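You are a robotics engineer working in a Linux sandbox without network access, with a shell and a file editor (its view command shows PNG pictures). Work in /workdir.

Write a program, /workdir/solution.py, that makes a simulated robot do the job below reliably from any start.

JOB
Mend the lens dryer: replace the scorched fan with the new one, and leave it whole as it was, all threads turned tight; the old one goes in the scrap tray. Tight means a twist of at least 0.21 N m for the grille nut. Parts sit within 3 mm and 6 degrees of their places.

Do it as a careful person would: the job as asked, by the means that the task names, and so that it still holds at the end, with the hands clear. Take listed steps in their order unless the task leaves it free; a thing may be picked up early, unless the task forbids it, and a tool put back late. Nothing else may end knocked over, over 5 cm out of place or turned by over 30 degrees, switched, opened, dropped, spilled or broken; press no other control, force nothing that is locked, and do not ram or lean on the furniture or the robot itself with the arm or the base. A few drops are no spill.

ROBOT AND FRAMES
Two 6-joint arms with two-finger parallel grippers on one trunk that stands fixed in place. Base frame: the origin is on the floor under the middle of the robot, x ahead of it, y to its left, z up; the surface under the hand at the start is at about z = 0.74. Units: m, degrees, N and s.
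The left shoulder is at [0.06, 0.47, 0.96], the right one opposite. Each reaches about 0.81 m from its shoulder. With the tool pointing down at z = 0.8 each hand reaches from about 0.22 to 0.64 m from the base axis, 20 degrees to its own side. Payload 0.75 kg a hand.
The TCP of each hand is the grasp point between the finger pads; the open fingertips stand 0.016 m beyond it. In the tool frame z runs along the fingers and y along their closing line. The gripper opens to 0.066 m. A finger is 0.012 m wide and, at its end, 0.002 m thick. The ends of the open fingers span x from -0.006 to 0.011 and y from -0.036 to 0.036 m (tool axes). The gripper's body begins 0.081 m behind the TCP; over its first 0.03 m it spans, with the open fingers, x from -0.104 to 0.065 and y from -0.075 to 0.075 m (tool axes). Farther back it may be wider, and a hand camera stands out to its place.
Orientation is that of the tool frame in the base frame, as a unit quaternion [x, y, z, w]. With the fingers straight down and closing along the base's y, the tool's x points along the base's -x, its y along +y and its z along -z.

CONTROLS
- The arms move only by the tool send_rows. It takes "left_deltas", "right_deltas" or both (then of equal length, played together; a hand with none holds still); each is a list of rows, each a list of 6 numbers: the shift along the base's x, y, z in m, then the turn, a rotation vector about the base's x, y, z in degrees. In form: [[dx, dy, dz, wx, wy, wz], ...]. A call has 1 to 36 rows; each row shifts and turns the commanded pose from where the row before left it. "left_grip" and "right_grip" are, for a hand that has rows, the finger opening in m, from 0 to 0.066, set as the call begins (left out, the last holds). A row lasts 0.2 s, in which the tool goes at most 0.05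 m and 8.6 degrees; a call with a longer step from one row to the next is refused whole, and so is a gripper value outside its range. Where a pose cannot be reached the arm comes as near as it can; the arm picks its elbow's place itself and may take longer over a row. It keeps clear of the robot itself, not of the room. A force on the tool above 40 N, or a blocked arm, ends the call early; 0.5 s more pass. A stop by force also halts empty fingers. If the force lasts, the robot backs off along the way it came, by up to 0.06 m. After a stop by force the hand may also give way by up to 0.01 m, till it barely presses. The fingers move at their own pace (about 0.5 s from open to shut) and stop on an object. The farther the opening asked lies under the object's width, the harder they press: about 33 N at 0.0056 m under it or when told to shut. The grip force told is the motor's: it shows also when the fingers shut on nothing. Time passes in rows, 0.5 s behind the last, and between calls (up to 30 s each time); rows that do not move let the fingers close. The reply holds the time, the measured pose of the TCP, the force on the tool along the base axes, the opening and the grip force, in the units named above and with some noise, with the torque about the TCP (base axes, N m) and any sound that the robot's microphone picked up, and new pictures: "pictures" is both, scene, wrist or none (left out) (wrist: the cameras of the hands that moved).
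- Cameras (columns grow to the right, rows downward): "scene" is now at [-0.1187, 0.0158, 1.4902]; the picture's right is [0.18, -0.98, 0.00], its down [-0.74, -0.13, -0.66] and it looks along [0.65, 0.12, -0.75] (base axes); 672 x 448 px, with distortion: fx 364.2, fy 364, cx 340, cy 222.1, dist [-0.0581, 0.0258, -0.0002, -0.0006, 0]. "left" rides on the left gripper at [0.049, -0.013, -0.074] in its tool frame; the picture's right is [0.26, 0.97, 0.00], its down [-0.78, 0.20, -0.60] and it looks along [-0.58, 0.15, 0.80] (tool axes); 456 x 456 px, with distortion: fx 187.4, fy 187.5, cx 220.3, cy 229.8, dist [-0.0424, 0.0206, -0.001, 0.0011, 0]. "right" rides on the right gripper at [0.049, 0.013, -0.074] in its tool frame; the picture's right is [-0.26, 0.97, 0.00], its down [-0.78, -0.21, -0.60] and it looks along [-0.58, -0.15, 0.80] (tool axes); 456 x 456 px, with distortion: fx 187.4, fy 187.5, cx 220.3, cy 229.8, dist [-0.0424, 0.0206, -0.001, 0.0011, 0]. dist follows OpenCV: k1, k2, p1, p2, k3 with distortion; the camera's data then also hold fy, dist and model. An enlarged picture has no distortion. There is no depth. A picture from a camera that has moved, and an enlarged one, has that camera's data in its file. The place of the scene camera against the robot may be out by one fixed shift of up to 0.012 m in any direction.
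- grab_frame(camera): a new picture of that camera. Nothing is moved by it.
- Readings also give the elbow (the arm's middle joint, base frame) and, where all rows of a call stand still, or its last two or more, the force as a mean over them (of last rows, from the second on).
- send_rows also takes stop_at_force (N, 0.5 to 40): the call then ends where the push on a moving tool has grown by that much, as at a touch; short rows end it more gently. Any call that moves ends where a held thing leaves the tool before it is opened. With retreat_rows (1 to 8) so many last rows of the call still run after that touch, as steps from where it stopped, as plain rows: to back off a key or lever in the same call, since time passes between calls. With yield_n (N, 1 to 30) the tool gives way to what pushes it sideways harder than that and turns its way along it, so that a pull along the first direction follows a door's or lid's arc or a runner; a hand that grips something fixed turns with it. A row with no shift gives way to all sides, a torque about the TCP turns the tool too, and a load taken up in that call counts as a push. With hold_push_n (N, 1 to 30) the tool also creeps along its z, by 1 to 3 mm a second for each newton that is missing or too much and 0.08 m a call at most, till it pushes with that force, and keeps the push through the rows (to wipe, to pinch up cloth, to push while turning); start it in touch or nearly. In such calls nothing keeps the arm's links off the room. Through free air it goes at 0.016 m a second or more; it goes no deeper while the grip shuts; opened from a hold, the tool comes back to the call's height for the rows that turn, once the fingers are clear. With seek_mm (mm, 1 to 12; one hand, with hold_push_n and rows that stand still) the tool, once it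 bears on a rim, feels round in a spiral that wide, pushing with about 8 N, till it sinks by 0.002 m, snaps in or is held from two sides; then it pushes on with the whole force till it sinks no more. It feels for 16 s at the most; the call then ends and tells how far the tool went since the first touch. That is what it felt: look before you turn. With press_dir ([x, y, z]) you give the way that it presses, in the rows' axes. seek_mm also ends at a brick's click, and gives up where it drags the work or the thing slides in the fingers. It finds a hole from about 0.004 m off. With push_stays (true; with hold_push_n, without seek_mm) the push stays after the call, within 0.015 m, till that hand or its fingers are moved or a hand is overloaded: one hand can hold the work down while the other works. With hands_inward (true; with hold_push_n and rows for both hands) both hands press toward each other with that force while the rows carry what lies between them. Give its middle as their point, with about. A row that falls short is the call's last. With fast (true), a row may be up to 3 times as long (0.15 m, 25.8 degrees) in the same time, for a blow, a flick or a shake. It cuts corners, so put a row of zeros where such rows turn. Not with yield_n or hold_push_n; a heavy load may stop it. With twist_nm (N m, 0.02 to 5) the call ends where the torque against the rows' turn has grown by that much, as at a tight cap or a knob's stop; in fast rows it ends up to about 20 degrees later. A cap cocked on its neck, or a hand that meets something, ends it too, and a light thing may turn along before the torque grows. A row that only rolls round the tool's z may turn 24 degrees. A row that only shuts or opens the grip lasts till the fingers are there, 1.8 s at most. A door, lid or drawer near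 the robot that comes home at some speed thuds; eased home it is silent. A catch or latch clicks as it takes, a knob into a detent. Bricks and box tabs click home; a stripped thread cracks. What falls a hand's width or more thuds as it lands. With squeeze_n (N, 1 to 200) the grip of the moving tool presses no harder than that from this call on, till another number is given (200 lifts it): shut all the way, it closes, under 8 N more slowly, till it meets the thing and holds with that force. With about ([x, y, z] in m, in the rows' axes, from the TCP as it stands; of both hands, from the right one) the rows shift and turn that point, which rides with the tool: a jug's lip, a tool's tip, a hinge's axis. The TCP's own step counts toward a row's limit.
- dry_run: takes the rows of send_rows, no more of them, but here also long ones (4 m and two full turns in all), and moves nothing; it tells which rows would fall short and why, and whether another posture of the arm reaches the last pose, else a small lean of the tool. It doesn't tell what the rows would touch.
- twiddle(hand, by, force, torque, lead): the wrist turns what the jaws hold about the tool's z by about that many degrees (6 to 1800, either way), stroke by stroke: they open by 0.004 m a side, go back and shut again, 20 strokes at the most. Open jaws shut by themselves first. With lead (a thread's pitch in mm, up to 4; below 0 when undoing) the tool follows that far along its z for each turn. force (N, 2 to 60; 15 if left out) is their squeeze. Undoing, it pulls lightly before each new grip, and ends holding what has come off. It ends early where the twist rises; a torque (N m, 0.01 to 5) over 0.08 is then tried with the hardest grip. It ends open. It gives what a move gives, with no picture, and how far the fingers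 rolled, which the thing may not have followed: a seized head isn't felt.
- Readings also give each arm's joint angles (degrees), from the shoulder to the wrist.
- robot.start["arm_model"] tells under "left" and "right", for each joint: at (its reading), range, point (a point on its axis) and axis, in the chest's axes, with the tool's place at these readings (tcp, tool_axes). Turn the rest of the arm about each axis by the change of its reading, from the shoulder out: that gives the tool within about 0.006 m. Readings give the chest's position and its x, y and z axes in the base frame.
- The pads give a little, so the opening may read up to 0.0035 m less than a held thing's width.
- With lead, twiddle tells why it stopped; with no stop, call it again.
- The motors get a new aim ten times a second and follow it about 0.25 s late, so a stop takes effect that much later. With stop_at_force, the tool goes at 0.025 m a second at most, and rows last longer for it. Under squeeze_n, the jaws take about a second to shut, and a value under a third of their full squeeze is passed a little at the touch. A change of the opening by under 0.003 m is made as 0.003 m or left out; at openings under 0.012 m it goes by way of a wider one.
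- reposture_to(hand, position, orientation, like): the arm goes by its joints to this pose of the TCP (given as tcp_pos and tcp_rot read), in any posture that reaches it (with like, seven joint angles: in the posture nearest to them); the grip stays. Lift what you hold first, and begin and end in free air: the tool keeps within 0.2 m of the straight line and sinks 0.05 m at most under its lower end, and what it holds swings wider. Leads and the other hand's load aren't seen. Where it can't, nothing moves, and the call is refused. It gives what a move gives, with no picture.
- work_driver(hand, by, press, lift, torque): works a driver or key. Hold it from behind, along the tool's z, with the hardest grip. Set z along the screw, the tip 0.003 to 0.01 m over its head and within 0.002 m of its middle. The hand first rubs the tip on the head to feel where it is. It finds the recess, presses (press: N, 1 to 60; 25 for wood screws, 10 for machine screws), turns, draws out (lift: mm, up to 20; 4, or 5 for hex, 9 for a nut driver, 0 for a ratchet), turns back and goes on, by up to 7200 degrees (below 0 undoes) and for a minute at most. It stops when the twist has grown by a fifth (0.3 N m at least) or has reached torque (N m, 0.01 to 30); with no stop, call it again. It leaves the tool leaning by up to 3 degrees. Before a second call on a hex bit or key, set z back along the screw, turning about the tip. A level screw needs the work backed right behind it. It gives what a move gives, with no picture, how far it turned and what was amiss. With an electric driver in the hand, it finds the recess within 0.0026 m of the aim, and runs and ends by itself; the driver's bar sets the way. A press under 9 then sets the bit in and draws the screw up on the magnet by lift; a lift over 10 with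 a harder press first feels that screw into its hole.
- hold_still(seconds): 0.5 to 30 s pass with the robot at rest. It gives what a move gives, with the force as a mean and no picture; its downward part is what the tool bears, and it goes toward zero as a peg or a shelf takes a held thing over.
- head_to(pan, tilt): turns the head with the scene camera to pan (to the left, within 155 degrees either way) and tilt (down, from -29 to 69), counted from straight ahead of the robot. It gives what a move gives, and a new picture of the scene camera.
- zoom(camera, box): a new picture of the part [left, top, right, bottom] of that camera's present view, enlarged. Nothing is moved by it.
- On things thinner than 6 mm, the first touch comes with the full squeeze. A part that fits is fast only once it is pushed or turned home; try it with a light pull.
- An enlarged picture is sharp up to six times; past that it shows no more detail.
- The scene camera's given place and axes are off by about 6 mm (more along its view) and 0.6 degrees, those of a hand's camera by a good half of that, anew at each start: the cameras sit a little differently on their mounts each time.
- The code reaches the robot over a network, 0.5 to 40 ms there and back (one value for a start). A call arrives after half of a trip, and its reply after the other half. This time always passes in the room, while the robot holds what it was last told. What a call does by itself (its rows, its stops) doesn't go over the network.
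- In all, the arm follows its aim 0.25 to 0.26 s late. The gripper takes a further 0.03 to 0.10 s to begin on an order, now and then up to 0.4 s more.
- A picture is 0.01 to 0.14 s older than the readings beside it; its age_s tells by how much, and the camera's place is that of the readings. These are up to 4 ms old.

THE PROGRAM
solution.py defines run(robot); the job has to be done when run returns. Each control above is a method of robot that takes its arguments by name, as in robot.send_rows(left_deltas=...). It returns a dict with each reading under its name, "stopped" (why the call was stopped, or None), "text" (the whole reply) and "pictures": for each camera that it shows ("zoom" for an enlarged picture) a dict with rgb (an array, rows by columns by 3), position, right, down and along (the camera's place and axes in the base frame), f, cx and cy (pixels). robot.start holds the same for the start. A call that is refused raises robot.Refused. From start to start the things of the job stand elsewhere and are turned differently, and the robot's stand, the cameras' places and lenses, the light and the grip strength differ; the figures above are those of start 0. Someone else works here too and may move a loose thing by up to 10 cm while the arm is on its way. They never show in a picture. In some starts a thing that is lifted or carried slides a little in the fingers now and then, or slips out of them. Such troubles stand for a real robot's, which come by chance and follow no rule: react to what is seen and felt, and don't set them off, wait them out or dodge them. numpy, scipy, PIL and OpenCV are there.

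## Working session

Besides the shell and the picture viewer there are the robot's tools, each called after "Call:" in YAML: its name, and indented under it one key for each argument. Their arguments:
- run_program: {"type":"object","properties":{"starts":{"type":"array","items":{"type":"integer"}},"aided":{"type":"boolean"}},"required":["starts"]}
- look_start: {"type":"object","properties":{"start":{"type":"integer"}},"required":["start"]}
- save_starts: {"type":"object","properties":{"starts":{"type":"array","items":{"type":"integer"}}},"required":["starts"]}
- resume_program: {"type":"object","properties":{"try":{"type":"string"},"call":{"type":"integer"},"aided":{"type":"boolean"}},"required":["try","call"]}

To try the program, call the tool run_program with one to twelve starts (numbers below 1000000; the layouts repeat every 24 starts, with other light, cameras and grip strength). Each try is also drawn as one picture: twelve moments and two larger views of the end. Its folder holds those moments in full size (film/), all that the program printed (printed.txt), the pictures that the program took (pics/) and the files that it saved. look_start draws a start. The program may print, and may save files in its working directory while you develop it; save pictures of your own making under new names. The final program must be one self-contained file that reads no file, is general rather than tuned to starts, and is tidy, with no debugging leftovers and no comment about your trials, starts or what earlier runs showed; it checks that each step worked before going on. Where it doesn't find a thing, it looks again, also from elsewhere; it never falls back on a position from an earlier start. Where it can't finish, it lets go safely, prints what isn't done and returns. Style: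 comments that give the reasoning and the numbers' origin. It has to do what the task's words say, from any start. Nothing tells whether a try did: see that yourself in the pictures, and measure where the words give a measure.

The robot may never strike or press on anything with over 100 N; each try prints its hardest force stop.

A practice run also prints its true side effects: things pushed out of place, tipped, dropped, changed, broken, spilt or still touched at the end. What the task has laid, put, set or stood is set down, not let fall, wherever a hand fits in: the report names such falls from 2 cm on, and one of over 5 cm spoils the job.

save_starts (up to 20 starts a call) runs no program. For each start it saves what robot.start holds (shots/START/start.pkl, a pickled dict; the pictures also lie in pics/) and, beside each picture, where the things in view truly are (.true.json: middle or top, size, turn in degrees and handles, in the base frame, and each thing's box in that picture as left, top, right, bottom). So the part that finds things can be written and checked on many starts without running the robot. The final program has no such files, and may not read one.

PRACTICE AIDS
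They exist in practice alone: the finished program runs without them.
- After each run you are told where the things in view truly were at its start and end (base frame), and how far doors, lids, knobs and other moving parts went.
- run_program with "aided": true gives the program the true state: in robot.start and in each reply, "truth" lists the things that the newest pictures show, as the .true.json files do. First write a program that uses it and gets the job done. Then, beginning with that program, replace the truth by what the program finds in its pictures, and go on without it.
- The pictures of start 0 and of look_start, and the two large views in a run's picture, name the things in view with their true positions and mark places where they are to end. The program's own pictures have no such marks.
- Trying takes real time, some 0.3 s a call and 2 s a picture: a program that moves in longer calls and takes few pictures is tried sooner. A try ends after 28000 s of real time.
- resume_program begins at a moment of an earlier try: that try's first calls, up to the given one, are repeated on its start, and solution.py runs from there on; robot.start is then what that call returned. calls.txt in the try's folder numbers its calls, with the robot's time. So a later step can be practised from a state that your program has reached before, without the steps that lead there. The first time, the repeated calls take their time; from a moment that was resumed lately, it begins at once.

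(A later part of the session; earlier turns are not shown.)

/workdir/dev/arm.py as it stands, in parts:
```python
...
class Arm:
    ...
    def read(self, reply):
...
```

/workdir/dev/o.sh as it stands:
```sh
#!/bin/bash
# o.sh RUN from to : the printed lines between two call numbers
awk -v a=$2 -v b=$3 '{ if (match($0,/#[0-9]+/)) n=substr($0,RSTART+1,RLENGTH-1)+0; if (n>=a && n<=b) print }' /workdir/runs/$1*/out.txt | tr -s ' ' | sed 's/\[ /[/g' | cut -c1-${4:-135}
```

```bash
cd /workdir/dev; cat dr.sh; for r in 037 039 040 045; do ./dr.sh $r; done 2>&1 | cut -c1-160
```

```text
#!/bin/bash
# dr.sh RUN : the dryer's pose at each step
for d in /workdir/runs/$1*; do echo "== $(basename $d)"; awk '/see dryer/ {p=$0; sub(/.*[0-9] \[/,"",p); match($0,/\[[^]]*\] y[-0-9.]*/); p=substr($0,RSTART,RLENGTH)} /STEP|END/ {print p, "|", $0}' $d/out.txt | tr -s ' '; done
== 037_start55
[417.7 13.0 -1.4] y37.6 | #8 STEP unscrew second grille nut t24
[421.9 19.2 0.8] y44.7 | #90 STEP put_down second grille nut t156
[421.9 19.2 0.8] y44.7 | #99 STEP unscrew first grille nut t170
[421.9 19.3 -0.5] y45.2 | #177 STEP put_down first grille nut t294
[421.9 19.3 -0.5] y45.2 | #187 STEP pick_up top grille t306
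[422.2 19.3 -0.2] y45.1 | #201 STEP put_down top grille t320
[422.2 19.3 -0.2] y45.1 | #213 STEP pick_up heater plate t334
[422.1 19.5 -0.2] y45.2 | #231 STEP put_down heater plate t353
[422.1 19.5 -0.2] y45.2 | #242 STEP pick_up fan shroud t367
[421.9 19.3 -0.4] y45.3 | #259 STEP put_down fan shroud t386
[421.9 19.3 -0.4] y45.3 | #270 STEP bring scorched fan t404
[421.5 19.1 0.6] y45.4 | #295 STEP bring new fan t437
[421.7 18.8 -0.3] y45.3 | #347 STEP bring fan shroud t486
[421.8 19.4 -0.7] y45.4 | #382 STEP bring heater plate t524
[421.9 19.5 -0.2] y45.4 | #410 STEP bring top grille t552
[422.1 19.5 -0.4] y45.4 | #451 STEP bring first grille nut t590
[421.9 19.3 -0.6] y45.3 | #485 STEP screw_down first grille nut t620
[418.9 16.2 0.0] y46.1 | #545 STEP bring second grille nut t734
[416.5 14.4 0.4] y46.5 | #569 STEP screw_down second grille nut t764
[416.0 18.4 0.2] y49.3 | #645 STEP tighten second grille nut t896
[416.6 18.7 1.0] y48.8 | #672 STEP tighten first grille nut t919
[417.2 19.0 -0.3] y48.9 | #692 END t948 True
== 037_start64
[386.4 33.4 0.2] y-32.1 | #8 STEP bring_in_reach second grille nut t22
[350.6 39.2 -0.3] y-33.3 | #25 STEP unscrew second grille nut t46
[355.1 57.6 0.0] y-21.6 | #94 STEP put_down second grille nut t158
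[355.1 57.6 0.0] y-21.6 | #105 STEP unscrew first grille nut t173
[350.9 58.7 -0.5] y-26.5 | #187 STEP put_down first grille nut t300
[350.9 58.7 -0.5] y-26.5 | #198 STEP pick_up top grille t315
[350.9 59.4 -0.8] y-26.2 | #214 STEP put_down top grille t334
[350.9 59.4 -0.8] y-26.2 | #224 STEP pick_up heater plate t347
[351.1 59.2 -0.7] y-26.5 | #239 STEP put_down heater plate t362
[351.1 59.2 -0.7] y-26.5 | #252 STEP pick_up fan shroud t378
[350.9 59.4 -0.8] y-26.3 | #269 STEP put_down fan shroud t397
[350.9 59.4 -0.8] y-26.3 | #280 STEP bring scorched fan t415
[350.3 58.8 -0.1] y-26.5 | #304 STEP bring new fan t443
[353.4 59.1 0.3] y-26.6 | #336 STEP bring fan shroud t477
[351.0 59.4 -1.0] y-26.5 | #377 STEP bring heater plate t520
[350.8 59.6 -0.5] y-26.4 | #410 STEP bring top grille t552
[351.0 59.3 -0.5] y-26.4 | #444 STEP bring first grille nut t584
[351.2 59.4 -0.6] y-26.5 | #469 STEP screw_down first grille nut t612
[347.0 62.3 -0.6] y-28.4 | #529 STEP bring second grille nut t726
[345.8 62.1 0.4] y-28.0 | #557 STEP screw_down second grille nut t756
[347.6 64.5 -0.1] y-26.3 | #620 STEP screw_down second grille nut t877
[347.4 64.8 0.0] y-26.1 | #634 STEP tighten second grille nut t894
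[347.8 64.7 0.8] y-26.4 | #660 STEP put_back dryer t917
[368.4 47.8 -0.3] y-26.6 | #671 STEP tighten first grille nut t929
[368.5 47.8 -0.1] y-26.8 | #691 END t949 True
== 037_start72
[355.3 -29.6 -0.8] y41.8 | #8 STEP unscrew second grille nut t22
[346.8 -14.6 0.3] y49.1 | #87 STEP put_down second grille nut t148
[346.8 -14.6 0.3] y49.1 | #97 STEP unscrew first grille nut t161
[346.8 -16.4 -0.0] y50.3 | #178 STEP put_down first grille nut t287
[346.8 -16.4 -0.0] y50.3 | #189 STEP pick_up top grille t300
[346.7 -16.5 0.1] y50.3 | #205 STEP put_down top grille t316
[346.7 -16.5 0.1] y50.3 | #215 STEP pick_up heater plate t330
[346.5 -16.4 0.0] y50.4 | #228 STEP put_down heater plate t344
[346.5 -16.4 0.0] y50.4 | #239 STEP pick_up fan shroud t358
[347.1 -16.4 0.3] y50.1 | #259 STEP put_down fan shroud t379
[347.1 -16.4 0.3] y50.1 | #270 STEP bring scorched fan t396
[347.1 -16.5 0.9] y50.0 | #293 STEP bring new fan t427
[348.0 -15.4 0.3] y50.3 | #353 STEP bring fan shroud t480
[346.8 -16.8 -0.2] y50.3 | #386 STEP bring heater plate t517
[347.1 -17.1 0.2] y49.5 | #414 STEP bring top grille t544
[347.4 -16.6 0.2] y50.0 | #447 STEP bring first grille nut t576
[347.2 -16.6 -0.4] y50.1 | #470 STEP screw_down first grille nut t597
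[342.1 -19.1 0.3] y51.2 | #530 STEP bring second grille nut t717
[341.0 -19.1 0.9] y52.1 | #561 STEP screw_down second grille nut t756
[342.7 -11.9 -0.3] y54.4 | #619 STEP tighten second grille nut t865
[342.2 -12.7 1.3] y53.3 | #644 STEP tighten first grille nut t888
[343.6 -12.6 0.2] y53.8 | #665 END t918 True
== 037_start75
[421.8 -53.5 -0.6] y-60.5 | #8 STEP unscrew first grille nut t24
[425.0 -47.5 0.9] y-56.5 | #83 STEP put_down first grille nut t149
[425.0 -47.5 0.9] y-56.5 | #94 STEP unscrew second grille nut t163
[421.2 -48.7 0.5] y-59.8 | #175 STEP put_down second grille nut t291
[421.2 -48.7 0.5] y-59.8 | #186 STEP pick_up top grille t304
[421.1 -48.0 0.0] y-59.4 | #200 STEP put_down top grille t319
[421.1 -48.0 0.0] y-59.4 | #212 STEP pick_up heater plate t333
[421.2 -47.5 0.1] y-59.5 | #228 STEP put_down heater plate t350
[421.2 -47.5 0.1] y-59.5 | #239 STEP pick_up fan shroud t363
[421.1 -47.8 0.1] y-59.1 | #256 STEP put_down fan shroud t380
[421.1 -47.8 0.1] y-59.1 | #266 STEP bring scorched fan t397
[422.8 -49.6 1.3] y-59.0 | #295 STEP bring new fan t435
[422.5 -48.8 -0.2] y-59.6 | #333 STEP bring fan shroud t474
[421.3 -47.9 -0.3] y-59.4 | #376 STEP bring heater plate t516
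[421.3 -47.8 -0.3] y-59.0 | #413 STEP bring top grille t551
[421.4 -47.7 -0.1] y-59.2 | #444 STEP bring second grille nut t582
[421.7 -47.9 0.1] y-59.4 | #471 STEP screw_down second grille nut t609
[418.1 -55.7 -0.1] y-65.2 | #541 STEP bring first grille nut t734
[420.3 -58.4 0.7] y-64.9 | #570 STEP screw_down first grille nut t767
[414.2 -57.3 0.0] y-60.2 | #632 STEP tighten first grille nut t893
[413.5 -58.4 1.3] y-60.3 | #662 STEP tighten second grille nut t924
[412.6 -56.2 0.4] y-60.2 | #688 END t956 True
== 039_start101
[338.7 6.4 -0.9] y-74.7 | #8 STEP unscrew second grille nut t29
[346.3 3.6 -0.2] y-80.9 | #70 STEP put_down second grille nut t137
[346.3 3.6 -0.2] y-80.9 | #80 STEP unscrew first grille nut t148
[349.5 8.8 -0.3] y-76.2 | #157 STEP put_down first grille nut t274
[349.5 8.8 -0.3] y-76.2 | #169 STEP pick_up top grille t287
[349.9 9.0 -0.2] y-75.8 | #183 STEP put_down top grille t301
[349.9 9.0 -0.2] y-75.8 | #193 STEP pick_up heater plate t313
[349.5 8.7 -0.3] y-76.4 | #209 STEP put_down heater plate t330
[349.5 8.7 -0.3] y-76.4 | #220 STEP pick_up fan shroud t344
[349.4 8.6 -0.2] y-76.3 | #235 STEP put_down fan shroud t361
[349.4 8.6 -0.2] y-76.3 | #245 STEP bring scorched fan t378
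[348.1 9.1 0.3] y-76.5 | #267 STEP bring new fan t406
[347.9 9.0 -0.2] y-76.8 | #303 STEP bring fan shroud t443
[349.5 8.6 -1.0] y-76.4 | #337 STEP bring heater plate t481
[349.5 8.6 -1.0] y-76.4 | #347 STEP locate heater plate t494
[349.5 8.6 -1.0] y-76.4 | #351 STEP bring heater plate t535
[349.5 8.8 -0.4] y-76.2 | #384 STEP bring top grille t571
[349.7 9.2 -0.3] y-75.9 | #419 STEP bring first grille nut t604
[349.6 7.9 -0.7] y-76.4 | #446 STEP screw_down first grille nut t629
[350.2 12.2 0.4] y-74.7 | #505 STEP bring second grille nut t749
[348.2 13.1 -0.7] y-74.8 | #536 STEP screw_down second grille nut t786
[346.1 12.4 0.4] y-76.3 | #594 STEP tighten second grille nut t895
[347.3 11.8 -0.2] y-76.5 | #624 STEP tighten first grille nut t923
[347.5 10.2 0.7] y-76.0 | #650 END t952 True
== 039_start102
[395.1 -47.2 -2.1] y-61.4 | #8 STEP unscrew first grille nut t28
[398.7 -17.3 -0.3] y-59.0 | #86 STEP put_down first grille nut t160
[398.7 -17.3 -0.3] y-59.0 | #97 STEP unscrew second grille nut t174
[397.9 -18.0 0.2] y-60.9 | #167 STEP put_down second grille nut t291
[397.9 -18.0 0.2] y-60.9 | #177 STEP pick_up top grille t303
[397.8 -19.2 -0.1] y-60.9 | #191 STEP put_down top grille t323
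[397.8 -19.2 -0.1] y-60.9 | #202 STEP pick_up heater plate t336
[397.5 -19.5 -0.6] y-61.2 | #214 STEP put_down heater plate t350
[397.5 -19.5 -0.6] y-61.2 | #225 STEP pick_up fan shroud t365
[397.5 -19.2 -0.1] y-60.9 | #248 STEP put_down fan shroud t389
[397.5 -19.2 -0.1] y-60.9 | #260 STEP bring scorched fan t405
[398.4 -18.6 0.5] y-60.6 | #281 STEP bring new fan t434
[397.5 -18.1 0.2] y-61.0 | #316 STEP bring fan shroud t471
[397.6 -19.4 -0.9] y-61.1 | #373 STEP bring heater plate t527
[397.1 -19.4 -0.4] y-61.4 | #404 STEP bring top grille t559
[397.7 -19.2 -0.1] y-61.1 | #435 STEP bring second grille nut t589
[397.7 -19.2 -0.1] y-61.1 | #454 STEP locate second grille nut t618
[397.7 -19.2 -0.1] y-61.1 | #458 STEP bring second grille nut t645
[397.8 -16.9 -0.0] y-61.4 | #480 STEP screw_down second grille nut t672
[395.9 -22.3 -0.6] y-64.2 | #537 STEP bring first grille nut t782
[396.7 -24.7 -0.4] y-63.9 | #568 STEP screw_down first grille nut t815
[396.1 -21.9 -0.3] y-64.4 | #634 STEP tighten first grille nut t946
[394.9 -21.2 -0.2] y-64.2 | #660 STEP tighten second grille nut t969
[395.9 -19.2 0.2] y-64.2 | #685 END t1000 True
== 039_start105
[345.9 31.7 -1.3] y-66.3 | #8 STEP unscrew second grille nut t30
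[346.1 15.1 0.7] y-64.8 | #87 STEP put_down second grille nut t151
[346.1 15.1 0.7] y-64.8 | #97 STEP unscrew first grille nut t163
[348.2 18.2 -0.5] y-62.2 | #174 STEP put_down first grille nut t289
[348.2 18.2 -0.5] y-62.2 | #185 STEP pick_up top grille t303
[347.9 17.9 -0.3] y-62.4 | #198 STEP put_down top grille t316
[347.9 17.9 -0.3] y-62.4 | #208 STEP pick_up heater plate t329
[347.9 18.1 -0.4] y-62.7 | #221 STEP put_down heater plate t343
[347.9 18.1 -0.4] y-62.7 | #234 STEP pick_up fan shroud t360
[347.8 17.5 -0.5] y-62.7 | #251 STEP put_down fan shroud t379
[347.8 17.5 -0.5] y-62.7 | #261 STEP bring scorched fan t396
[347.2 18.4 -0.1] y-61.9 | #283 STEP bring new fan t424
[347.4 18.6 -0.3] y-62.6 | #315 STEP bring fan shroud t458
[347.6 17.7 -0.9] y-62.7 | #347 STEP bring heater plate t496
[348.2 18.0 -0.3] y-62.2 | #378 STEP bring top grille t528
[347.5 17.5 -0.6] y-62.6 | #406 STEP bring first grille nut t555
[347.9 17.9 -0.7] y-62.4 | #444 STEP screw_down first grille nut t588
[345.9 22.4 0.3] y-62.8 | #507 STEP bring second grille nut t708
[343.9 23.7 0.2] y-63.0 | #534 STEP screw_down second grille nut t744
[345.3 16.0 0.5] y-65.2 | #600 STEP tighten second grille nut t864
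[346.4 16.0 0.5] y-64.7 | #627 STEP tighten first grille nut t891
[347.0 15.5 0.0] y-64.6 | #650 END t918 True
== 039_start110
[319.4 96.1 -0.5] y82.4 | #8 STEP unscrew first grille nut t28
[328.1 90.3 0.3] y82.6 | #83 STEP put_down first grille nut t160
[328.1 90.3 0.3] y82.6 | #93 STEP unscrew second grille nut t173
[327.5 89.9 -0.4] y82.3 | #155 STEP put_down second grille nut t281
[327.5 89.9 -0.4] y82.3 | #165 STEP pick_up top grille t294
[327.2 89.3 -0.4] y82.5 | #179 STEP put_down top grille t311
[327.2 89.3 -0.4] y82.5 | #192 STEP pick_up heater plate t327
[324.8 92.1 0.2] y83.7 | #214 STEP locate heater plate t352
[324.9 93.3 -0.3] y83.7 | #220 STEP pick_up heater plate t398
[323.5 94.6 0.4] y83.3 | #236 STEP locate heater plate t422
[323.9 95.4 -0.4] y83.8 | #242 STEP pick_up heater plate t468
[320.0 102.6 0.7] y83.1 | #259 STEP locate heater plate t494
[320.4 104.1 -0.4] y83.6 | #261 STEP pick_up heater plate t503
[320.4 103.8 -0.3] y83.7 | #273 STEP put_down heater plate t514
[320.4 103.8 -0.3] y83.7 | #285 STEP pick_up fan shroud t531
[320.2 104.0 -0.5] y83.2 | #300 STEP put_down fan shroud t548
[320.2 104.0 -0.5] y83.2 | #312 STEP bring scorched fan t568
[320.6 104.8 0.0] y83.8 | #332 STEP bring new fan t591
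[321.9 105.3 -0.1] y83.5 | #368 STEP bring fan shroud t629
[320.6 106.3 -0.6] y83.6 | #402 STEP bring heater plate t662
[320.5 104.1 -0.4] y82.9 | #447 STEP locate heater plate t712
[320.6 104.1 -0.1] y83.1 | #453 STEP pick_up heater plate t758
[320.4 103.8 -0.3] y83.4 | #467 STEP put_down heater plate t780
[320.4 103.8 -0.3] y83.4 | #479 STEP bring heater plate t796
[320.7 104.1 -0.3] y83.2 | #513 STEP bring top grille t829
[320.8 104.3 -0.5] y83.4 | #540 STEP bring second grille nut t857
[321.1 104.5 -1.5] y83.4 | #586 STEP screw_down second grille nut t902
[320.6 107.1 -0.5] y84.9 | #643 STEP bring first grille nut t1021
[320.7 107.0 -0.3] y84.3 | #667 STEP screw_down first grille nut t1047
[317.7 104.6 -0.0] y81.8 | #727 STEP tighten first grille nut t1164
[316.5 104.9 0.3] y81.3 | #752 STEP tighten second grille nut t1189
[316.8 104.3 -0.4] y81.3 | #773 END t1210 True
== 039_start111
[380.2 69.9 -1.1] y-86.2 | #8 STEP unscrew second grille nut t29
[357.4 62.9 0.5] y-86.1 | #81 STEP put_down second grille nut t147
[357.4 62.9 0.5] y-86.1 | #91 STEP unscrew first grille nut t161
[354.8 65.4 -0.0] y-83.1 | #166 STEP put_down first grille nut t286
[354.8 65.4 -0.0] y-83.1 | #176 STEP pick_up top grille t298
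[355.2 65.6 0.1] y-82.5 | #187 STEP put_down top grille t311
[355.2 65.6 0.1] y-82.5 | #198 STEP pick_up heater plate t325
[355.4 65.8 0.2] y-83.2 | #214 STEP put_down heater plate t343
[355.4 65.8 0.2] y-83.2 | #225 STEP pick_up fan shroud t360
[355.9 66.0 -0.2] y-82.5 | #241 STEP put_down fan shroud t378
[355.9 66.0 -0.2] y-82.5 | #253 STEP bring scorched fan t400
[355.3 66.2 0.6] y-83.5 | #277 STEP bring new fan t428
[354.5 66.7 0.5] y-83.7 | #309 STEP bring fan shroud t461
[355.8 66.0 -0.5] y-82.6 | #347 STEP bring heater plate t504
[355.6 66.1 -0.4] y-83.0 | #381 STEP bring top grille t537
[355.0 65.2 -0.2] y-84.1 | #414 STEP bring first grille nut t569
[355.3 65.0 -0.4] y-83.7 | #439 STEP screw_down first grille nut t594
[352.8 70.1 0.0] y-82.1 | #513 STEP bring second grille nut t733
[353.5 72.0 0.8] y-82.2 | #543 STEP screw_down second grille nut t768
[350.7 70.5 0.4] y-84.0 | #599 STEP tighten second grille nut t887
[350.2 72.5 0.8] y-84.7 | #623 STEP tighten first grille nut t918
[350.0 70.0 0.7] y-84.2 | #643 END t943 True
== 039_start113
[356.7 65.5 2.2] y64.0 | #8 STEP unscrew first grille nut t28
[353.7 72.7 -0.2] y64.0 | #88 STEP put_down first grille nut t152
[353.7 72.7 -0.2] y64.0 | #100 STEP unscrew second grille nut t166
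[352.9 73.3 0.4] y65.5 | #173 STEP put_down second grille nut t290
[352.9 73.3 0.4] y65.5 | #183 STEP pick_up top grille t304
[353.0 74.3 -0.3] y65.5 | #195 STEP put_down top grille t320
[353.0 74.3 -0.3] y65.5 | #207 STEP pick_up heater plate t336
[352.6 74.4 -0.2] y65.8 | #220 STEP put_down heater plate t350
[352.6 74.4 -0.2] y65.8 | #233 STEP pick_up fan shroud t366
[350.9 70.7 0.6] y65.5 | #255 STEP locate fan shroud t391
[350.6 69.9 -0.2] y65.5 | #262 STEP pick_up fan shroud t446
[348.2 62.3 0.1] y60.7 | #285 STEP locate fan shroud t484
[344.6 59.1 -0.8] y65.7 | #287 STEP pick_up fan shroud t496
[344.8 59.6 -0.4] y65.8 | #302 STEP put_down fan shroud t512
[344.8 59.6 -0.4] y65.8 | #315 STEP bring scorched fan t531
[345.8 58.7 0.6] y65.8 | #340 STEP bring new fan t565
[345.8 58.7 0.6] y65.8 | #352 STEP locate new fan t581
[345.8 58.7 0.6] y65.8 | #356 STEP bring new fan t603
< truncated lines 247-783 >
...TEP put_down top grille t313
[408.2 12.1 -0.6] y-82.0 | #203 STEP pick_up heater plate t326
[408.1 12.0 -0.5] y-82.2 | #216 STEP put_down heater plate t340
[408.1 12.0 -0.5] y-82.2 | #228 STEP pick_up fan shroud t354
[407.7 11.6 -0.3] y-81.9 | #249 STEP put_down fan shroud t377
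[407.7 11.6 -0.3] y-81.9 | #260 STEP bring scorched fan t392
[407.5 12.8 0.1] y-82.3 | #286 STEP bring new fan t423
[407.3 12.9 -0.1] y-82.6 | #319 STEP bring fan shroud t456
[407.8 11.2 0.1] y-81.8 | #359 STEP bring heater plate t504
[407.8 12.1 -0.2] y-82.1 | #395 STEP bring top grille t543
[407.9 11.9 -0.4] y-82.0 | #436 STEP bring first grille nut t583
[407.0 11.4 -0.4] y-82.3 | #462 STEP screw_down first grille nut t610
[406.1 16.0 0.5] y-80.4 | #522 STEP bring second grille nut t728
[404.9 17.1 0.1] y-80.6 | #568 STEP screw_down second grille nut t776
[403.5 13.2 -0.6] y-82.3 | #631 STEP tighten second grille nut t895
[404.0 12.9 0.3] y-82.6 | #652 STEP tighten first grille nut t917
[403.8 11.1 0.7] y-82.7 | #671 END t943 True
== 045_start131
[401.4 -4.3 2.5] y57.8 | #8 STEP unscrew second grille nut t27
[404.3 -11.9 0.6] y61.8 | #87 STEP put_down second grille nut t156
[404.3 -11.9 0.6] y61.8 | #96 STEP unscrew first grille nut t168
[407.6 -13.1 0.0] y61.3 | #174 STEP put_down first grille nut t292
[407.6 -13.1 0.0] y61.3 | #186 STEP pick_up top grille t305
[407.5 -13.0 -0.1] y61.5 | #197 STEP put_down top grille t316
[407.5 -13.0 -0.1] y61.5 | #209 STEP pick_up heater plate t330
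[407.4 -13.0 -0.2] y61.6 | #225 STEP put_down heater plate t348
[407.4 -13.0 -0.2] y61.6 | #239 STEP pick_up fan shroud t365
[407.5 -13.1 0.1] y61.3 | #254 STEP put_down fan shroud t384
[407.5 -13.1 0.1] y61.3 | #265 STEP bring scorched fan t402
[406.7 -14.6 0.7] y61.3 | #289 STEP bring new fan t434
[407.0 -14.7 0.9] y61.3 | #329 STEP bring fan shroud t474
[407.0 -13.5 0.1] y61.5 | #370 STEP bring heater plate t519
[407.3 -13.3 0.1] y61.5 | #402 STEP bring top grille t557
[407.4 -13.4 0.4] y61.5 | #439 STEP bring first grille nut t601
[407.4 -13.4 0.4] y61.5 | #455 STEP locate first grille nut t618
[407.4 -13.4 0.4] y61.5 | #459 STEP pick_up first grille nut t640
[407.4 -13.4 0.4] y61.5 | #468 STEP put_down first grille nut t656
[407.4 -13.4 0.4] y61.5 | #479 STEP locate first grille nut t673
[407.4 -13.4 0.4] y61.5 | #483 STEP pick_up first grille nut t698
[407.4 -13.4 0.4] y61.5 | #489 STEP put_down first grille nut t714
[407.4 -13.4 0.4] y61.5 | #501 STEP locate first grille nut t732
[407.4 -13.4 0.4] y61.5 | #505 STEP bring first grille nut t759
[407.3 -13.5 0.4] y61.5 | #535 STEP screw_down first grille nut t796
[406.7 -16.7 0.4] y59.3 | #595 STEP bring second grille nut t916
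[406.7 -16.7 0.4] y59.3 | #613 STEP locate second grille nut t944
[406.7 -16.7 0.4] y59.3 | #617 STEP pick_up second grille nut t976
[406.7 -16.7 0.4] y59.3 | #623 STEP put_down second grille nut t997
[406.7 -16.7 0.4] y59.3 | #633 STEP locate second grille nut t1014
[406.7 -16.7 0.4] y59.3 | #637 STEP pick_up second grille nut t1045
[406.7 -16.7 0.4] y59.3 | #644 STEP put_down second grille nut t1060
[406.7 -16.7 0.4] y59.3 | #656 STEP locate second grille nut t1078
[406.7 -16.7 0.4] y59.3 | #660 STEP bring second grille nut t1109
[403.8 -17.4 1.1] y59.8 | #686 STEP screw_down second grille nut t1144
[403.6 -14.6 1.0] y60.9 | #746 STEP tighten second grille nut t1267
[403.7 -13.9 1.0] y60.2 | #767 STEP tighten first grille nut t1289
[406.6 -12.7 -0.1] y60.9 | #788 END t1319 True
== 045_start132
[383.5 41.5 -0.6] y54.4 | #8 STEP unscrew first grille nut t26
[375.2 21.5 -0.2] y54.6 | #78 STEP put_down first grille nut t139
[375.2 21.5 -0.2] y54.6 | #88 STEP unscrew second grille nut t151
[371.0 26.7 -0.3] y58.4 | #159 STEP put_down second grille nut t273
[371.0 26.7 -0.3] y58.4 | #169 STEP pick_up top grille t285
[373.3 26.6 -0.3] y59.0 | #189 STEP put_down top grille t311
[373.3 26.6 -0.3] y59.0 | #199 STEP pick_up heater plate t325
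[373.1 26.5 -0.2] y59.1 | #212 STEP put_down heater plate t340
[373.1 26.5 -0.2] y59.1 | #224 STEP pick_up fan shroud t355
[373.2 26.5 -0.1] y59.1 | #239 STEP put_down fan shroud t372
[373.2 26.5 -0.1] y59.1 | #249 STEP bring scorched fan t390
[372.4 25.9 0.1] y58.7 | #272 STEP bring new fan t422
[373.2 26.0 0.2] y58.9 | #303 STEP bring fan shroud t455
[372.9 26.5 -0.6] y59.2 | #338 STEP bring heater plate t494
[373.3 26.3 -0.0] y58.9 | #372 STEP bring top grille t532
[373.3 26.3 -0.0] y58.9 | #382 STEP locate top grille t546
[373.3 26.3 -0.0] y58.9 | #386 STEP bring top grille t584
[373.2 26.2 0.1] y59.1 | #415 STEP bring second grille nut t618
[371.0 26.5 -0.5] y59.1 | #447 STEP screw_down second grille nut t653
[371.6 30.6 -0.2] y59.7 | #514 STEP bring first grille nut t778
[373.7 30.3 -0.1] y59.8 | #542 STEP screw_down first grille nut t814
[373.0 29.6 -0.0] y59.5 | #598 STEP tighten first grille nut t932
[373.3 29.8 0.3] y59.7 | #620 STEP tighten second grille nut t955
[370.9 30.2 0.2] y58.4 | #639 END t980 True
== 045_start133
[343.4 46.7 -6.8] y-77.8 | #8 STEP unscrew second grille nut t25
[331.3 58.9 1.0] y-79.4 | #86 STEP put_down second grille nut t148
[331.3 58.9 1.0] y-79.4 | #95 STEP unscrew first grille nut t159
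[334.7 62.3 -0.2] y-74.4 | #180 STEP put_down first grille nut t296
[334.7 62.3 -0.2] y-74.4 | #191 STEP pick_up top grille t307
[333.6 61.4 -0.3] y-75.0 | #202 STEP put_down top grille t319
[333.6 61.4 -0.3] y-75.0 | #210 STEP locate top grille t329
[334.7 62.4 -0.4] y-74.1 | #212 STEP pick_up top grille t339
[333.8 62.1 -0.3] y-74.8 | #223 STEP put_down top grille t350
[333.8 62.1 -0.3] y-74.8 | #235 STEP pick_up heater plate t364
[333.7 61.9 -0.5] y-74.8 | #247 STEP put_down heater plate t378
[333.7 61.9 -0.5] y-74.8 | #259 STEP pick_up fan shroud t394
[334.2 61.5 -0.1] y-75.3 | #277 STEP put_down fan shroud t416
[334.2 61.5 -0.1] y-75.3 | #288 STEP bring scorched fan t434
[331.7 61.5 0.8] y-75.1 | #308 STEP bring new fan t460
[332.2 63.9 1.0] y-75.4 | #345 STEP bring fan shroud t497
[333.9 61.9 -0.2] y-74.9 | #380 STEP bring heater plate t542
[333.2 61.1 -0.0] y-75.3 | #410 STEP bring top grille t578
[333.8 62.0 -0.4] y-75.2 | #445 STEP bring first grille nut t615
[334.0 62.1 -0.4] y-75.0 | #468 STEP screw_down first grille nut t637
[334.1 62.8 0.8] y-75.1 | #522 STEP bring second grille nut t759
[333.1 65.3 1.5] y-75.2 | #554 STEP screw_down second grille nut t798
[328.3 61.7 0.9] y-76.2 | #614 STEP tighten second grille nut t923
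[331.7 64.2 1.4] y-77.3 | #640 STEP tighten first grille nut t955
[332.2 61.4 0.5] y-76.7 | #658 END t980 True
== 045_start134
[319.6 95.6 -0.9] y82.4 | #8 STEP unscrew first grille nut t25
[314.9 97.7 0.3] y82.0 | #88 STEP put_down first grille nut t159
[314.9 97.7 0.3] y82.0 | #97 STEP unscrew second grille nut t171
[315.3 101.6 -0.3] y86.5 | #170 STEP put_down second grille nut t289
[315.3 101.6 -0.3] y86.5 | #181 STEP pick_up top grille t303
[315.5 101.6 -0.3] y86.8 | #195 STEP put_down top grille t319
[315.5 101.6 -0.3] y86.8 | #206 STEP pick_up heater plate t334
[314.8 101.3 -0.4] y86.3 | #222 STEP put_down heater plate t351
[314.8 101.3 -0.4] y86.3 | #232 STEP pick_up fan shroud t368
[315.7 101.7 -0.5] y86.8 | #247 STEP put_down fan shroud t385
[315.7 101.7 -0.5] y86.8 | #258 STEP bring scorched fan t408
[315.0 102.2 0.3] y86.4 | #283 STEP bring new fan t435
[316.7 102.5 -0.3] y86.2 | #324 STEP bring fan shroud t476
[315.0 102.9 -0.7] y86.1 | #383 STEP bring heater plate t532
[315.2 101.1 -0.4] y85.9 | #422 STEP bring top grille t578
[314.4 102.2 -0.4] y86.9 | #459 STEP bring second grille nut t620
[314.4 102.2 -0.4] y86.9 | #467 STEP locate second grille nut t633
[314.4 102.2 -0.4] y86.9 | #481 STEP bring second grille nut t705
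[315.6 101.1 -1.0] y86.3 | #513 STEP screw_down second grille nut t743
[316.2 102.3 -0.3] y86.4 | #568 STEP bring first grille nut t860
[315.2 102.4 0.1] y85.7 | #594 STEP screw_down first grille nut t889
[310.7 100.7 0.1] y83.6 | #654 STEP tighten first grille nut t1008
[309.9 100.4 0.3] y82.8 | #674 STEP tighten second grille nut t1029
[311.4 99.7 0.6] y83.5 | #698 END t1052 True
== 045_start135
[378.5 68.6 -2.2] y-86.3 | #8 STEP unscrew second grille nut t27
[366.2 64.0 0.6] y-86.8 | #81 STEP put_down second grille nut t144
[366.2 64.0 0.6] y-86.8 | #91 STEP unscrew first grille nut t156
[367.3 67.3 -0.4] y-81.9 | #164 STEP put_down first grille nut t279
[367.3 67.3 -0.4] y-81.9 | #175 STEP pick_up top grille t291
[366.1 66.1 -0.2] y-82.8 | #186 STEP put_down top grille t303
[366.1 66.1 -0.2] y-82.8 | #198 STEP pick_up heater plate t317
[366.7 67.0 -0.3] y-82.5 | #211 STEP put_down heater plate t332
[366.7 67.0 -0.3] y-82.5 | #222 STEP pick_up fan shroud t349
[366.7 66.7 -0.3] y-81.7 | #241 STEP put_down fan shroud t370
[366.7 66.7 -0.3] y-81.7 | #252 STEP bring scorched fan t392
[366.6 67.4 0.6] y-82.1 | #277 STEP bring new fan t421
[366.9 68.5 1.2] y-82.3 | #313 STEP bring fan shroud t456
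[366.5 66.7 -0.6] y-82.0 | #351 STEP bring heater plate t502
[366.4 67.1 -0.0] y-82.2 | #387 STEP bring top grille t541
[365.7 66.4 -0.2] y-83.1 | #420 STEP bring first grille nut t576
[365.6 66.6 -0.8] y-82.5 | #464 STEP screw_down first grille nut t612
[363.7 70.1 -0.3] y-80.0 | #517 STEP bring second grille nut t727
[365.3 73.3 1.0] y-80.4 | #542 STEP screw_down second grille nut t758
[347.5 67.5 0.3] y-90.3 | #605 STEP tighten second grille nut t888
[348.2 70.0 1.3] y-90.6 | #627 STEP tighten first grille nut t918
[347.3 67.7 0.4] y-90.6 | #647 END t943 True
== 045_start136
[386.2 33.6 0.5] y-32.0 | #8 STEP bring_in_reach second grille nut t24
[363.2 33.3 -0.7] y-34.8 | #23 STEP unscrew second grille nut t48
[366.8 44.8 -0.4] y-29.4 | #89 STEP put_down second grille nut t160
[366.8 44.8 -0.4] y-29.4 | #99 STEP unscrew first grille nut t176
[364.8 43.9 -1.0] y-31.7 | #171 STEP put_down first grille nut t293
[364.8 43.9 -1.0] y-31.7 | #182 STEP pick_up top grille t307
[365.0 44.4 -1.1] y-31.3 | #197 STEP put_down top grille t323
[365.0 44.4 -1.1] y-31.3 | #207 STEP pick_up heater plate t336
[365.0 44.7 -0.8] y-31.8 | #223 STEP put_down heater plate t353
[365.0 44.7 -0.8] y-31.8 | #235 STEP pick_up fan shroud t369
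[365.0 44.9 -0.8] y-31.9 | #253 STEP put_down fan shroud t389
[365.0 44.9 -0.8] y-31.9 | #264 STEP bring scorched fan t407
[364.8 44.9 -0.2] y-31.8 | #288 STEP bring new fan t437
[367.3 46.2 0.6] y-31.7 | #315 STEP bring fan shroud t468
[365.6 45.0 -1.0] y-31.8 | #351 STEP bring heater plate t512
[365.0 45.2 -0.6] y-31.6 | #382 STEP bring top grille t547
[364.7 45.3 -0.9] y-31.9 | #422 STEP bring first grille nut t590
[364.3 44.7 -1.2] y-32.2 | #451 STEP screw_down first grille nut t617
[360.4 50.5 -0.7] y-36.0 | #509 STEP bring second grille nut t732
[360.4 50.5 -0.7] y-36.0 | #526 STEP locate second grille nut t757
[360.4 50.5 -0.7] y-36.0 | #530 STEP pick_up second grille nut t786
[360.4 50.5 -0.7] y-36.0 | #537 STEP put_down second grille nut t806
[360.4 50.5 -0.7] y-36.0 | #549 STEP locate second grille nut t824
[360.4 50.5 -0.7] y-36.0 | #553 STEP pick_up second grille nut t852
[360.4 50.5 -0.7] y-36.0 | #560 STEP put_down second grille nut t872
[360.4 50.5 -0.7] y-36.0 | #574 STEP locate second grille nut t890
[360.4 50.5 -0.7] y-36.0 | #578 STEP bring second grille nut t916
[359.7 51.3 -0.4] y-35.2 | #606 STEP screw_down second grille nut t953
[361.7 53.9 -0.0] y-34.7 | #666 STEP tighten second grille nut t1064
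[361.0 52.6 -0.0] y-34.8 | #688 STEP put_back dryer t1088
[385.8 31.3 -0.9] y-34.1 | #703 STEP tighten first grille nut t1105
[385.5 30.9 -0.4] y-34.5 | #721 STEP put_back dryer t1122
[390.3 26.3 -0.7] y-34.1 | #733 END t1139 True
== 045_start137
[356.7 64.2 5.4] y64.2 | #8 STEP unscrew first grille nut t25
[390.3 66.6 -0.8] y63.9 | #75 STEP put_down first grille nut t137
[390.3 66.6 -0.8] y63.9 | #87 STEP unscrew second grille nut t151
[389.5 66.9 -0.3] y65.2 | #160 STEP put_down second grille nut t277
[389.5 66.9 -0.3] y65.2 | #171 STEP pick_up top grille t291
[389.7 68.6 -0.4] y65.4 | #186 STEP put_down top grille t311
[389.7 68.6 -0.4] y65.4 | #197 STEP pick_up heater plate t324
[389.5 68.3 -0.5] y65.4 | #212 STEP put_down heater plate t341
[389.5 68.3 -0.5] y65.4 | #225 STEP pick_up fan shroud t356
[389.9 68.2 -0.5] y65.5 | #243 STEP put_down fan shroud t376
[389.9 68.2 -0.5] y65.5 | #255 STEP bring scorched fan t392
[389.4 67.1 0.1] y65.6 | #280 STEP bring new fan t427
[390.9 66.6 -0.2] y65.5 | #318 STEP bring fan shroud t466
[389.5 67.7 -0.8] y65.7 | #357 STEP bring heater plate t511
[389.7 67.8 -0.5] y65.5 | #406 STEP bring top grille t560
[389.6 67.8 -0.4] y65.6 | #438 STEP bring second grille nut t594
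[390.1 65.4 -0.5] y65.9 | #467 STEP screw_down second grille nut t629
[388.7 70.3 -0.3] y68.2 | #525 STEP bring first grille nut t747
[388.2 72.4 -0.6] y67.7 | #562 STEP screw_down first grille nut t788
[384.0 70.8 -0.0] y64.2 | #621 STEP tighten first grille nut t910
[384.5 73.9 -0.5] y64.1 | #645 STEP tighten second grille nut t942
[385.1 70.9 0.3] y64.3 | #666 END t970 True
== 045_start138
[400.5 48.2 -1.2] y-76.4 | #8 STEP unscrew second grille nut t26
[394.1 34.6 0.2] y-82.8 | #94 STEP put_down second grille nut t154
[394.1 34.6 0.2] y-82.8 | #105 STEP unscrew first grille nut t167
[394.1 34.7 -0.2] y-81.8 | #177 STEP put_down first grille nut t289
[394.1 34.7 -0.2] y-81.8 | #185 STEP locate first grille nut t301
[394.1 34.7 -0.2] y-81.8 | #189 STEP pick_up first grille nut t329
[394.1 34.7 -0.2] y-81.8 | #195 STEP put_down first grille nut t346
[394.1 34.7 -0.2] y-81.8 | #206 STEP locate first grille nut t367
[394.1 34.7 -0.2] y-81.8 | #210 STEP pick_up first grille nut t394
[394.1 34.7 -0.2] y-81.8 | #216 STEP put_down first grille nut t412
[394.1 34.7 -0.2] y-81.8 | #229 STEP locate first grille nut t432
[394.1 34.7 -0.2] y-81.8 | #233 STEP pick_up top grille t457
[394.5 36.0 -0.1] y-80.9 | #244 STEP put_down top grille t479
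[394.5 36.0 -0.1] y-80.9 | #257 STEP pick_up heater plate t494
[394.2 35.7 -0.2] y-81.5 | #270 STEP put_down heater plate t508
[394.2 35.7 -0.2] y-81.5 | #283 STEP pick_up fan shroud t526
[394.5 35.5 -0.1] y-81.7 | #298 STEP put_down fan shroud t544
[394.5 35.5 -0.1] y-81.7 | #310 STEP bring scorched fan t566
[393.2 36.0 0.5] y-81.9 | #335 STEP bring new fan t594
[393.2 36.0 0.5] y-81.9 | #346 STEP locate new fan t612
[393.2 36.0 0.5] y-81.9 | #350 STEP bring new fan t636
[393.6 36.0 0.0] y-82.4 | #379 STEP bring fan shroud t668
[394.7 35.6 -0.5] y-81.5 | #422 STEP bring heater plate t717
[394.5 35.5 -0.3] y-81.6 | #451 STEP bring top grille t750
[394.8 36.0 -0.0] y-81.5 | #479 STEP bring first grille nut t781
[394.2 35.2 -0.8] y-82.4 | #506 STEP screw_down first grille nut t802
[392.7 39.8 0.1] y-79.5 | #573 STEP bring second grille nut t929
[391.2 40.5 0.1] y-79.7 | #606 STEP screw_down second grille nut t968
[389.5 36.5 0.1] y-81.6 | #662 STEP tighten second grille nut t1084
[390.6 36.9 0.2] y-81.6 | #687 STEP tighten first grille nut t1109
[390.6 35.2 0.5] y-81.3 | #715 END t1141 True
```

```bash
cd /workdir/dev; cat > dr.py <<'E'
import sys,glob,re,numpy as np
out=[]
for r in sys.argv[1:]:
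  for d in sorted(glob.glob('/workdir/runs/%s*'%r)):
    P=[[float(x) for x in m[1].split()[:2]]+[float(m[2])] for m in re.finditer(r'see dryer \S+ \[([^]]*)\] y(\S+)',open(d+'/out.txt').read())]
    P=np.array(P[2:]); D=P-P[0]; out.append('%s %.0f/%.0f'%(d.split('start')[1],np.hypot(*D[-1,:2]),D[-1,2]))
print('; '.join(out))
E
python3 dr.py 037 039 040 045; ./o.sh 045_start137 8 76 110 | grep -E 'see|turned' | cut -c1-100; ./o.sh 039_start102 8 86 110 | grep -E 'see|turned'| cut -c1-100
```

```text
55 8/8; 64 33/3; 72 14/12; 75 16/0; 101 3/3; 102 11/3; 105 2/-1; 110 20/-3; 111 10/-0; 113 16/6; 114 7/-2; 115 15/6; 116 17/1; 117 4/-4; 118 30/11; 119 4/-2; 113 13/-1; 115 1/-0; 117 4/-2; 120 10/10; 121 4/-3; 122 7/5; 123 11/0; 124 13/7; 125 9/-3; 126 6/-4; 127 14/8; 128 16/18; 110 7/1; 125 4/-3; 129 9/-3; 130 5/0; 131 3/2; 132 9/4; 133 1/2; 134 8/-1; 135 21/-7; 136 16/-3; 137 5/0; 138 7/-2
 #8 see dryer 0.93/436 [356.7 64.2 5.4] y64.2 tilt [2.6 -1.9] 
 #10 see dryer 0.91/224 [389.1 68.0 0.1] y63.8 tilt [0.1 -0.3] 
 #12 see dryer 0.94/227 [388.8 68.1 -0.3] y63.9 tilt [0.1 -0.3] 
 #14 see dryer 0.98/226 [389.0 67.7 0.0] y64.0 tilt [0.2 -0.1] 
 #17 turned r [364.2 13.4 862.2] tilt [0.3 0.1] az -140.6 F [5.0 7.4 3.0] Tz -0.13 w 26.0
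 #20 see dryer 0.95/219 [389.0 67.7 -0.0] y64.0 tilt [0.2 -0.1] 
 #26 turned r [365.4 14.1 864.1] tilt [0.5 0.4] az -141.0 F [-1.3 -1.7 0.2] Tz -0.11 w 26.0
 #29 see dryer 0.95/219 [389.0 67.8 -0.1] y64.0 tilt [0.2 -0.1] 
 #34 turned r [362.9 12.6 862.5] tilt [0.1 -0.1] az -141.3 F [3.8 6.6 3.4] Tz -0.12 w 26.0
 #37 see dryer 0.96/221 [388.7 67.7 -0.0] y63.9 tilt [0.2 -0.1] 
 #40 turned r [364.9 14.2 864.9] tilt [0.2 0.5] az -141.4 F [2.1 3.7 2.3] Tz -0.11 w 26.0
 #43 see dryer 0.95/218 [388.7 67.6 0.2] y63.8 tilt [0.2 -0.1] 
 #47 turned r [364.6 13.7 864.8] tilt [0.4 0.2] az -141.6 F [2.8 4.7 2.0] Tz -0.09 w 26.0
 #50 see dryer 0.98/226 [388.7 67.6 -0.1] y63.9 tilt [0.2 -0.1] 
 #58 turned r [364.4 13.8 866.7] tilt [0.5 0.5] az -140.5 F [0.1 0.6 0.1] Tz -0.15 w 26.0
 #61 see dryer 0.98/226 [388.5 67.6 -0.3] y64.0 tilt [0.2 -0.1] 
 #65 turned r [363.3 12.7 867.3] tilt [0.3 -0.0] az -141.0 F [2.5 3.8 2.4] Tz -0.06 w 26.0
 #68 see dryer 0.96/221 [388.9 67.9 0.1] y63.9 tilt [0.2 -0.2] 
 #75 see dryer 0.87/299 [390.3 66.6 -0.8] y63.9 tilt [-0.2 -0.3] 
 #8 see dryer 0.95/445 [395.1 -47.2 -2.1] y-61.4 tilt [-1.4 2.2] 
 #12 see dryer 0.87/297 [397.3 -30.1 0.8] y-67.4 tilt [-0.2 0.1] 
 #14 see dryer 0.89/285 [397.3 -30.1 0.6] y-67.5 tilt [-0.1 0.1] 
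 #16 see dryer 0.90/265 [397.6 -30.2 1.1] y-67.6 tilt [-0.2 0.1] 
 #22 turned l [373.9 26.7 860.8] tilt [-0.2 0.2] az 106.8 F [6.3 -6.4 4.1] Tz -0.15 w 26.1
 #25 see dryer 0.91/275 [397.0 -30.0 1.1] y-68.0 tilt [-0.1 0.1] 
 #29 turned l [373.5 27.0 862.7] tilt [-0.4 -0.1] az 106.3 F [6.9 -7.7 4.6] Tz -0.14 w 26.1
 #32 see dryer 0.92/277 [396.4 -29.0 0.2] y-68.0 tilt [-0.1 0.0] 
 #39 turned l [369.6 34.0 859.9] tilt [-1.5 1.6] az 107.1 F [-1.0 2.4 6.7] Tz -0.15 w 25.8
 #42 see dryer 0.91/252 [396.5 -23.8 1.0] y-64.5 tilt [-0.1 0.1] 
 #49 turned l [369.1 34.5 863.5] tilt [-0.8 0.9] az 106.8 F [3.0 -3.9 6.4] Tz -0.16 w 26.1
 #52 see dryer 0.89/249 [397.6 -21.2 0.9] y-62.5 tilt [-0.1 0.1] 
 #57 turned l [367.6 36.8 864.7] tilt [-0.9 1.1] az 106.1 F [1.4 -2.5 6.7] Tz -0.16 w 25.8
 #60 see dryer 0.88/243 [398.6 -17.5 0.9] y-59.6 tilt [0.0 0.2] 
 #66 turned l [368.3 33.3 868.0] tilt [-0.3 -0.0] az 106.4 F [4.1 -4.7 3.8] Tz -0.13 w 26.1
 #69 see dryer 0.91/249 [398.6 -17.9 0.7] y-59.6 tilt [-0.0 0.2] 
 #75 turned l [368.4 31.9 867.0] tilt [0.0 -0.1] az 106.5 F [2.4 -3.6 0.9] Tz -0.07 w 26.1
 #78 see dryer 0.90/249 [397.9 -18.1 1.1] y-60.0 tilt [-0.1 0.3] 
 #86 see dryer 0.86/330 [398.7 -17.3 -0.3] y-59.0 tilt [-0.2 0.3] 
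```

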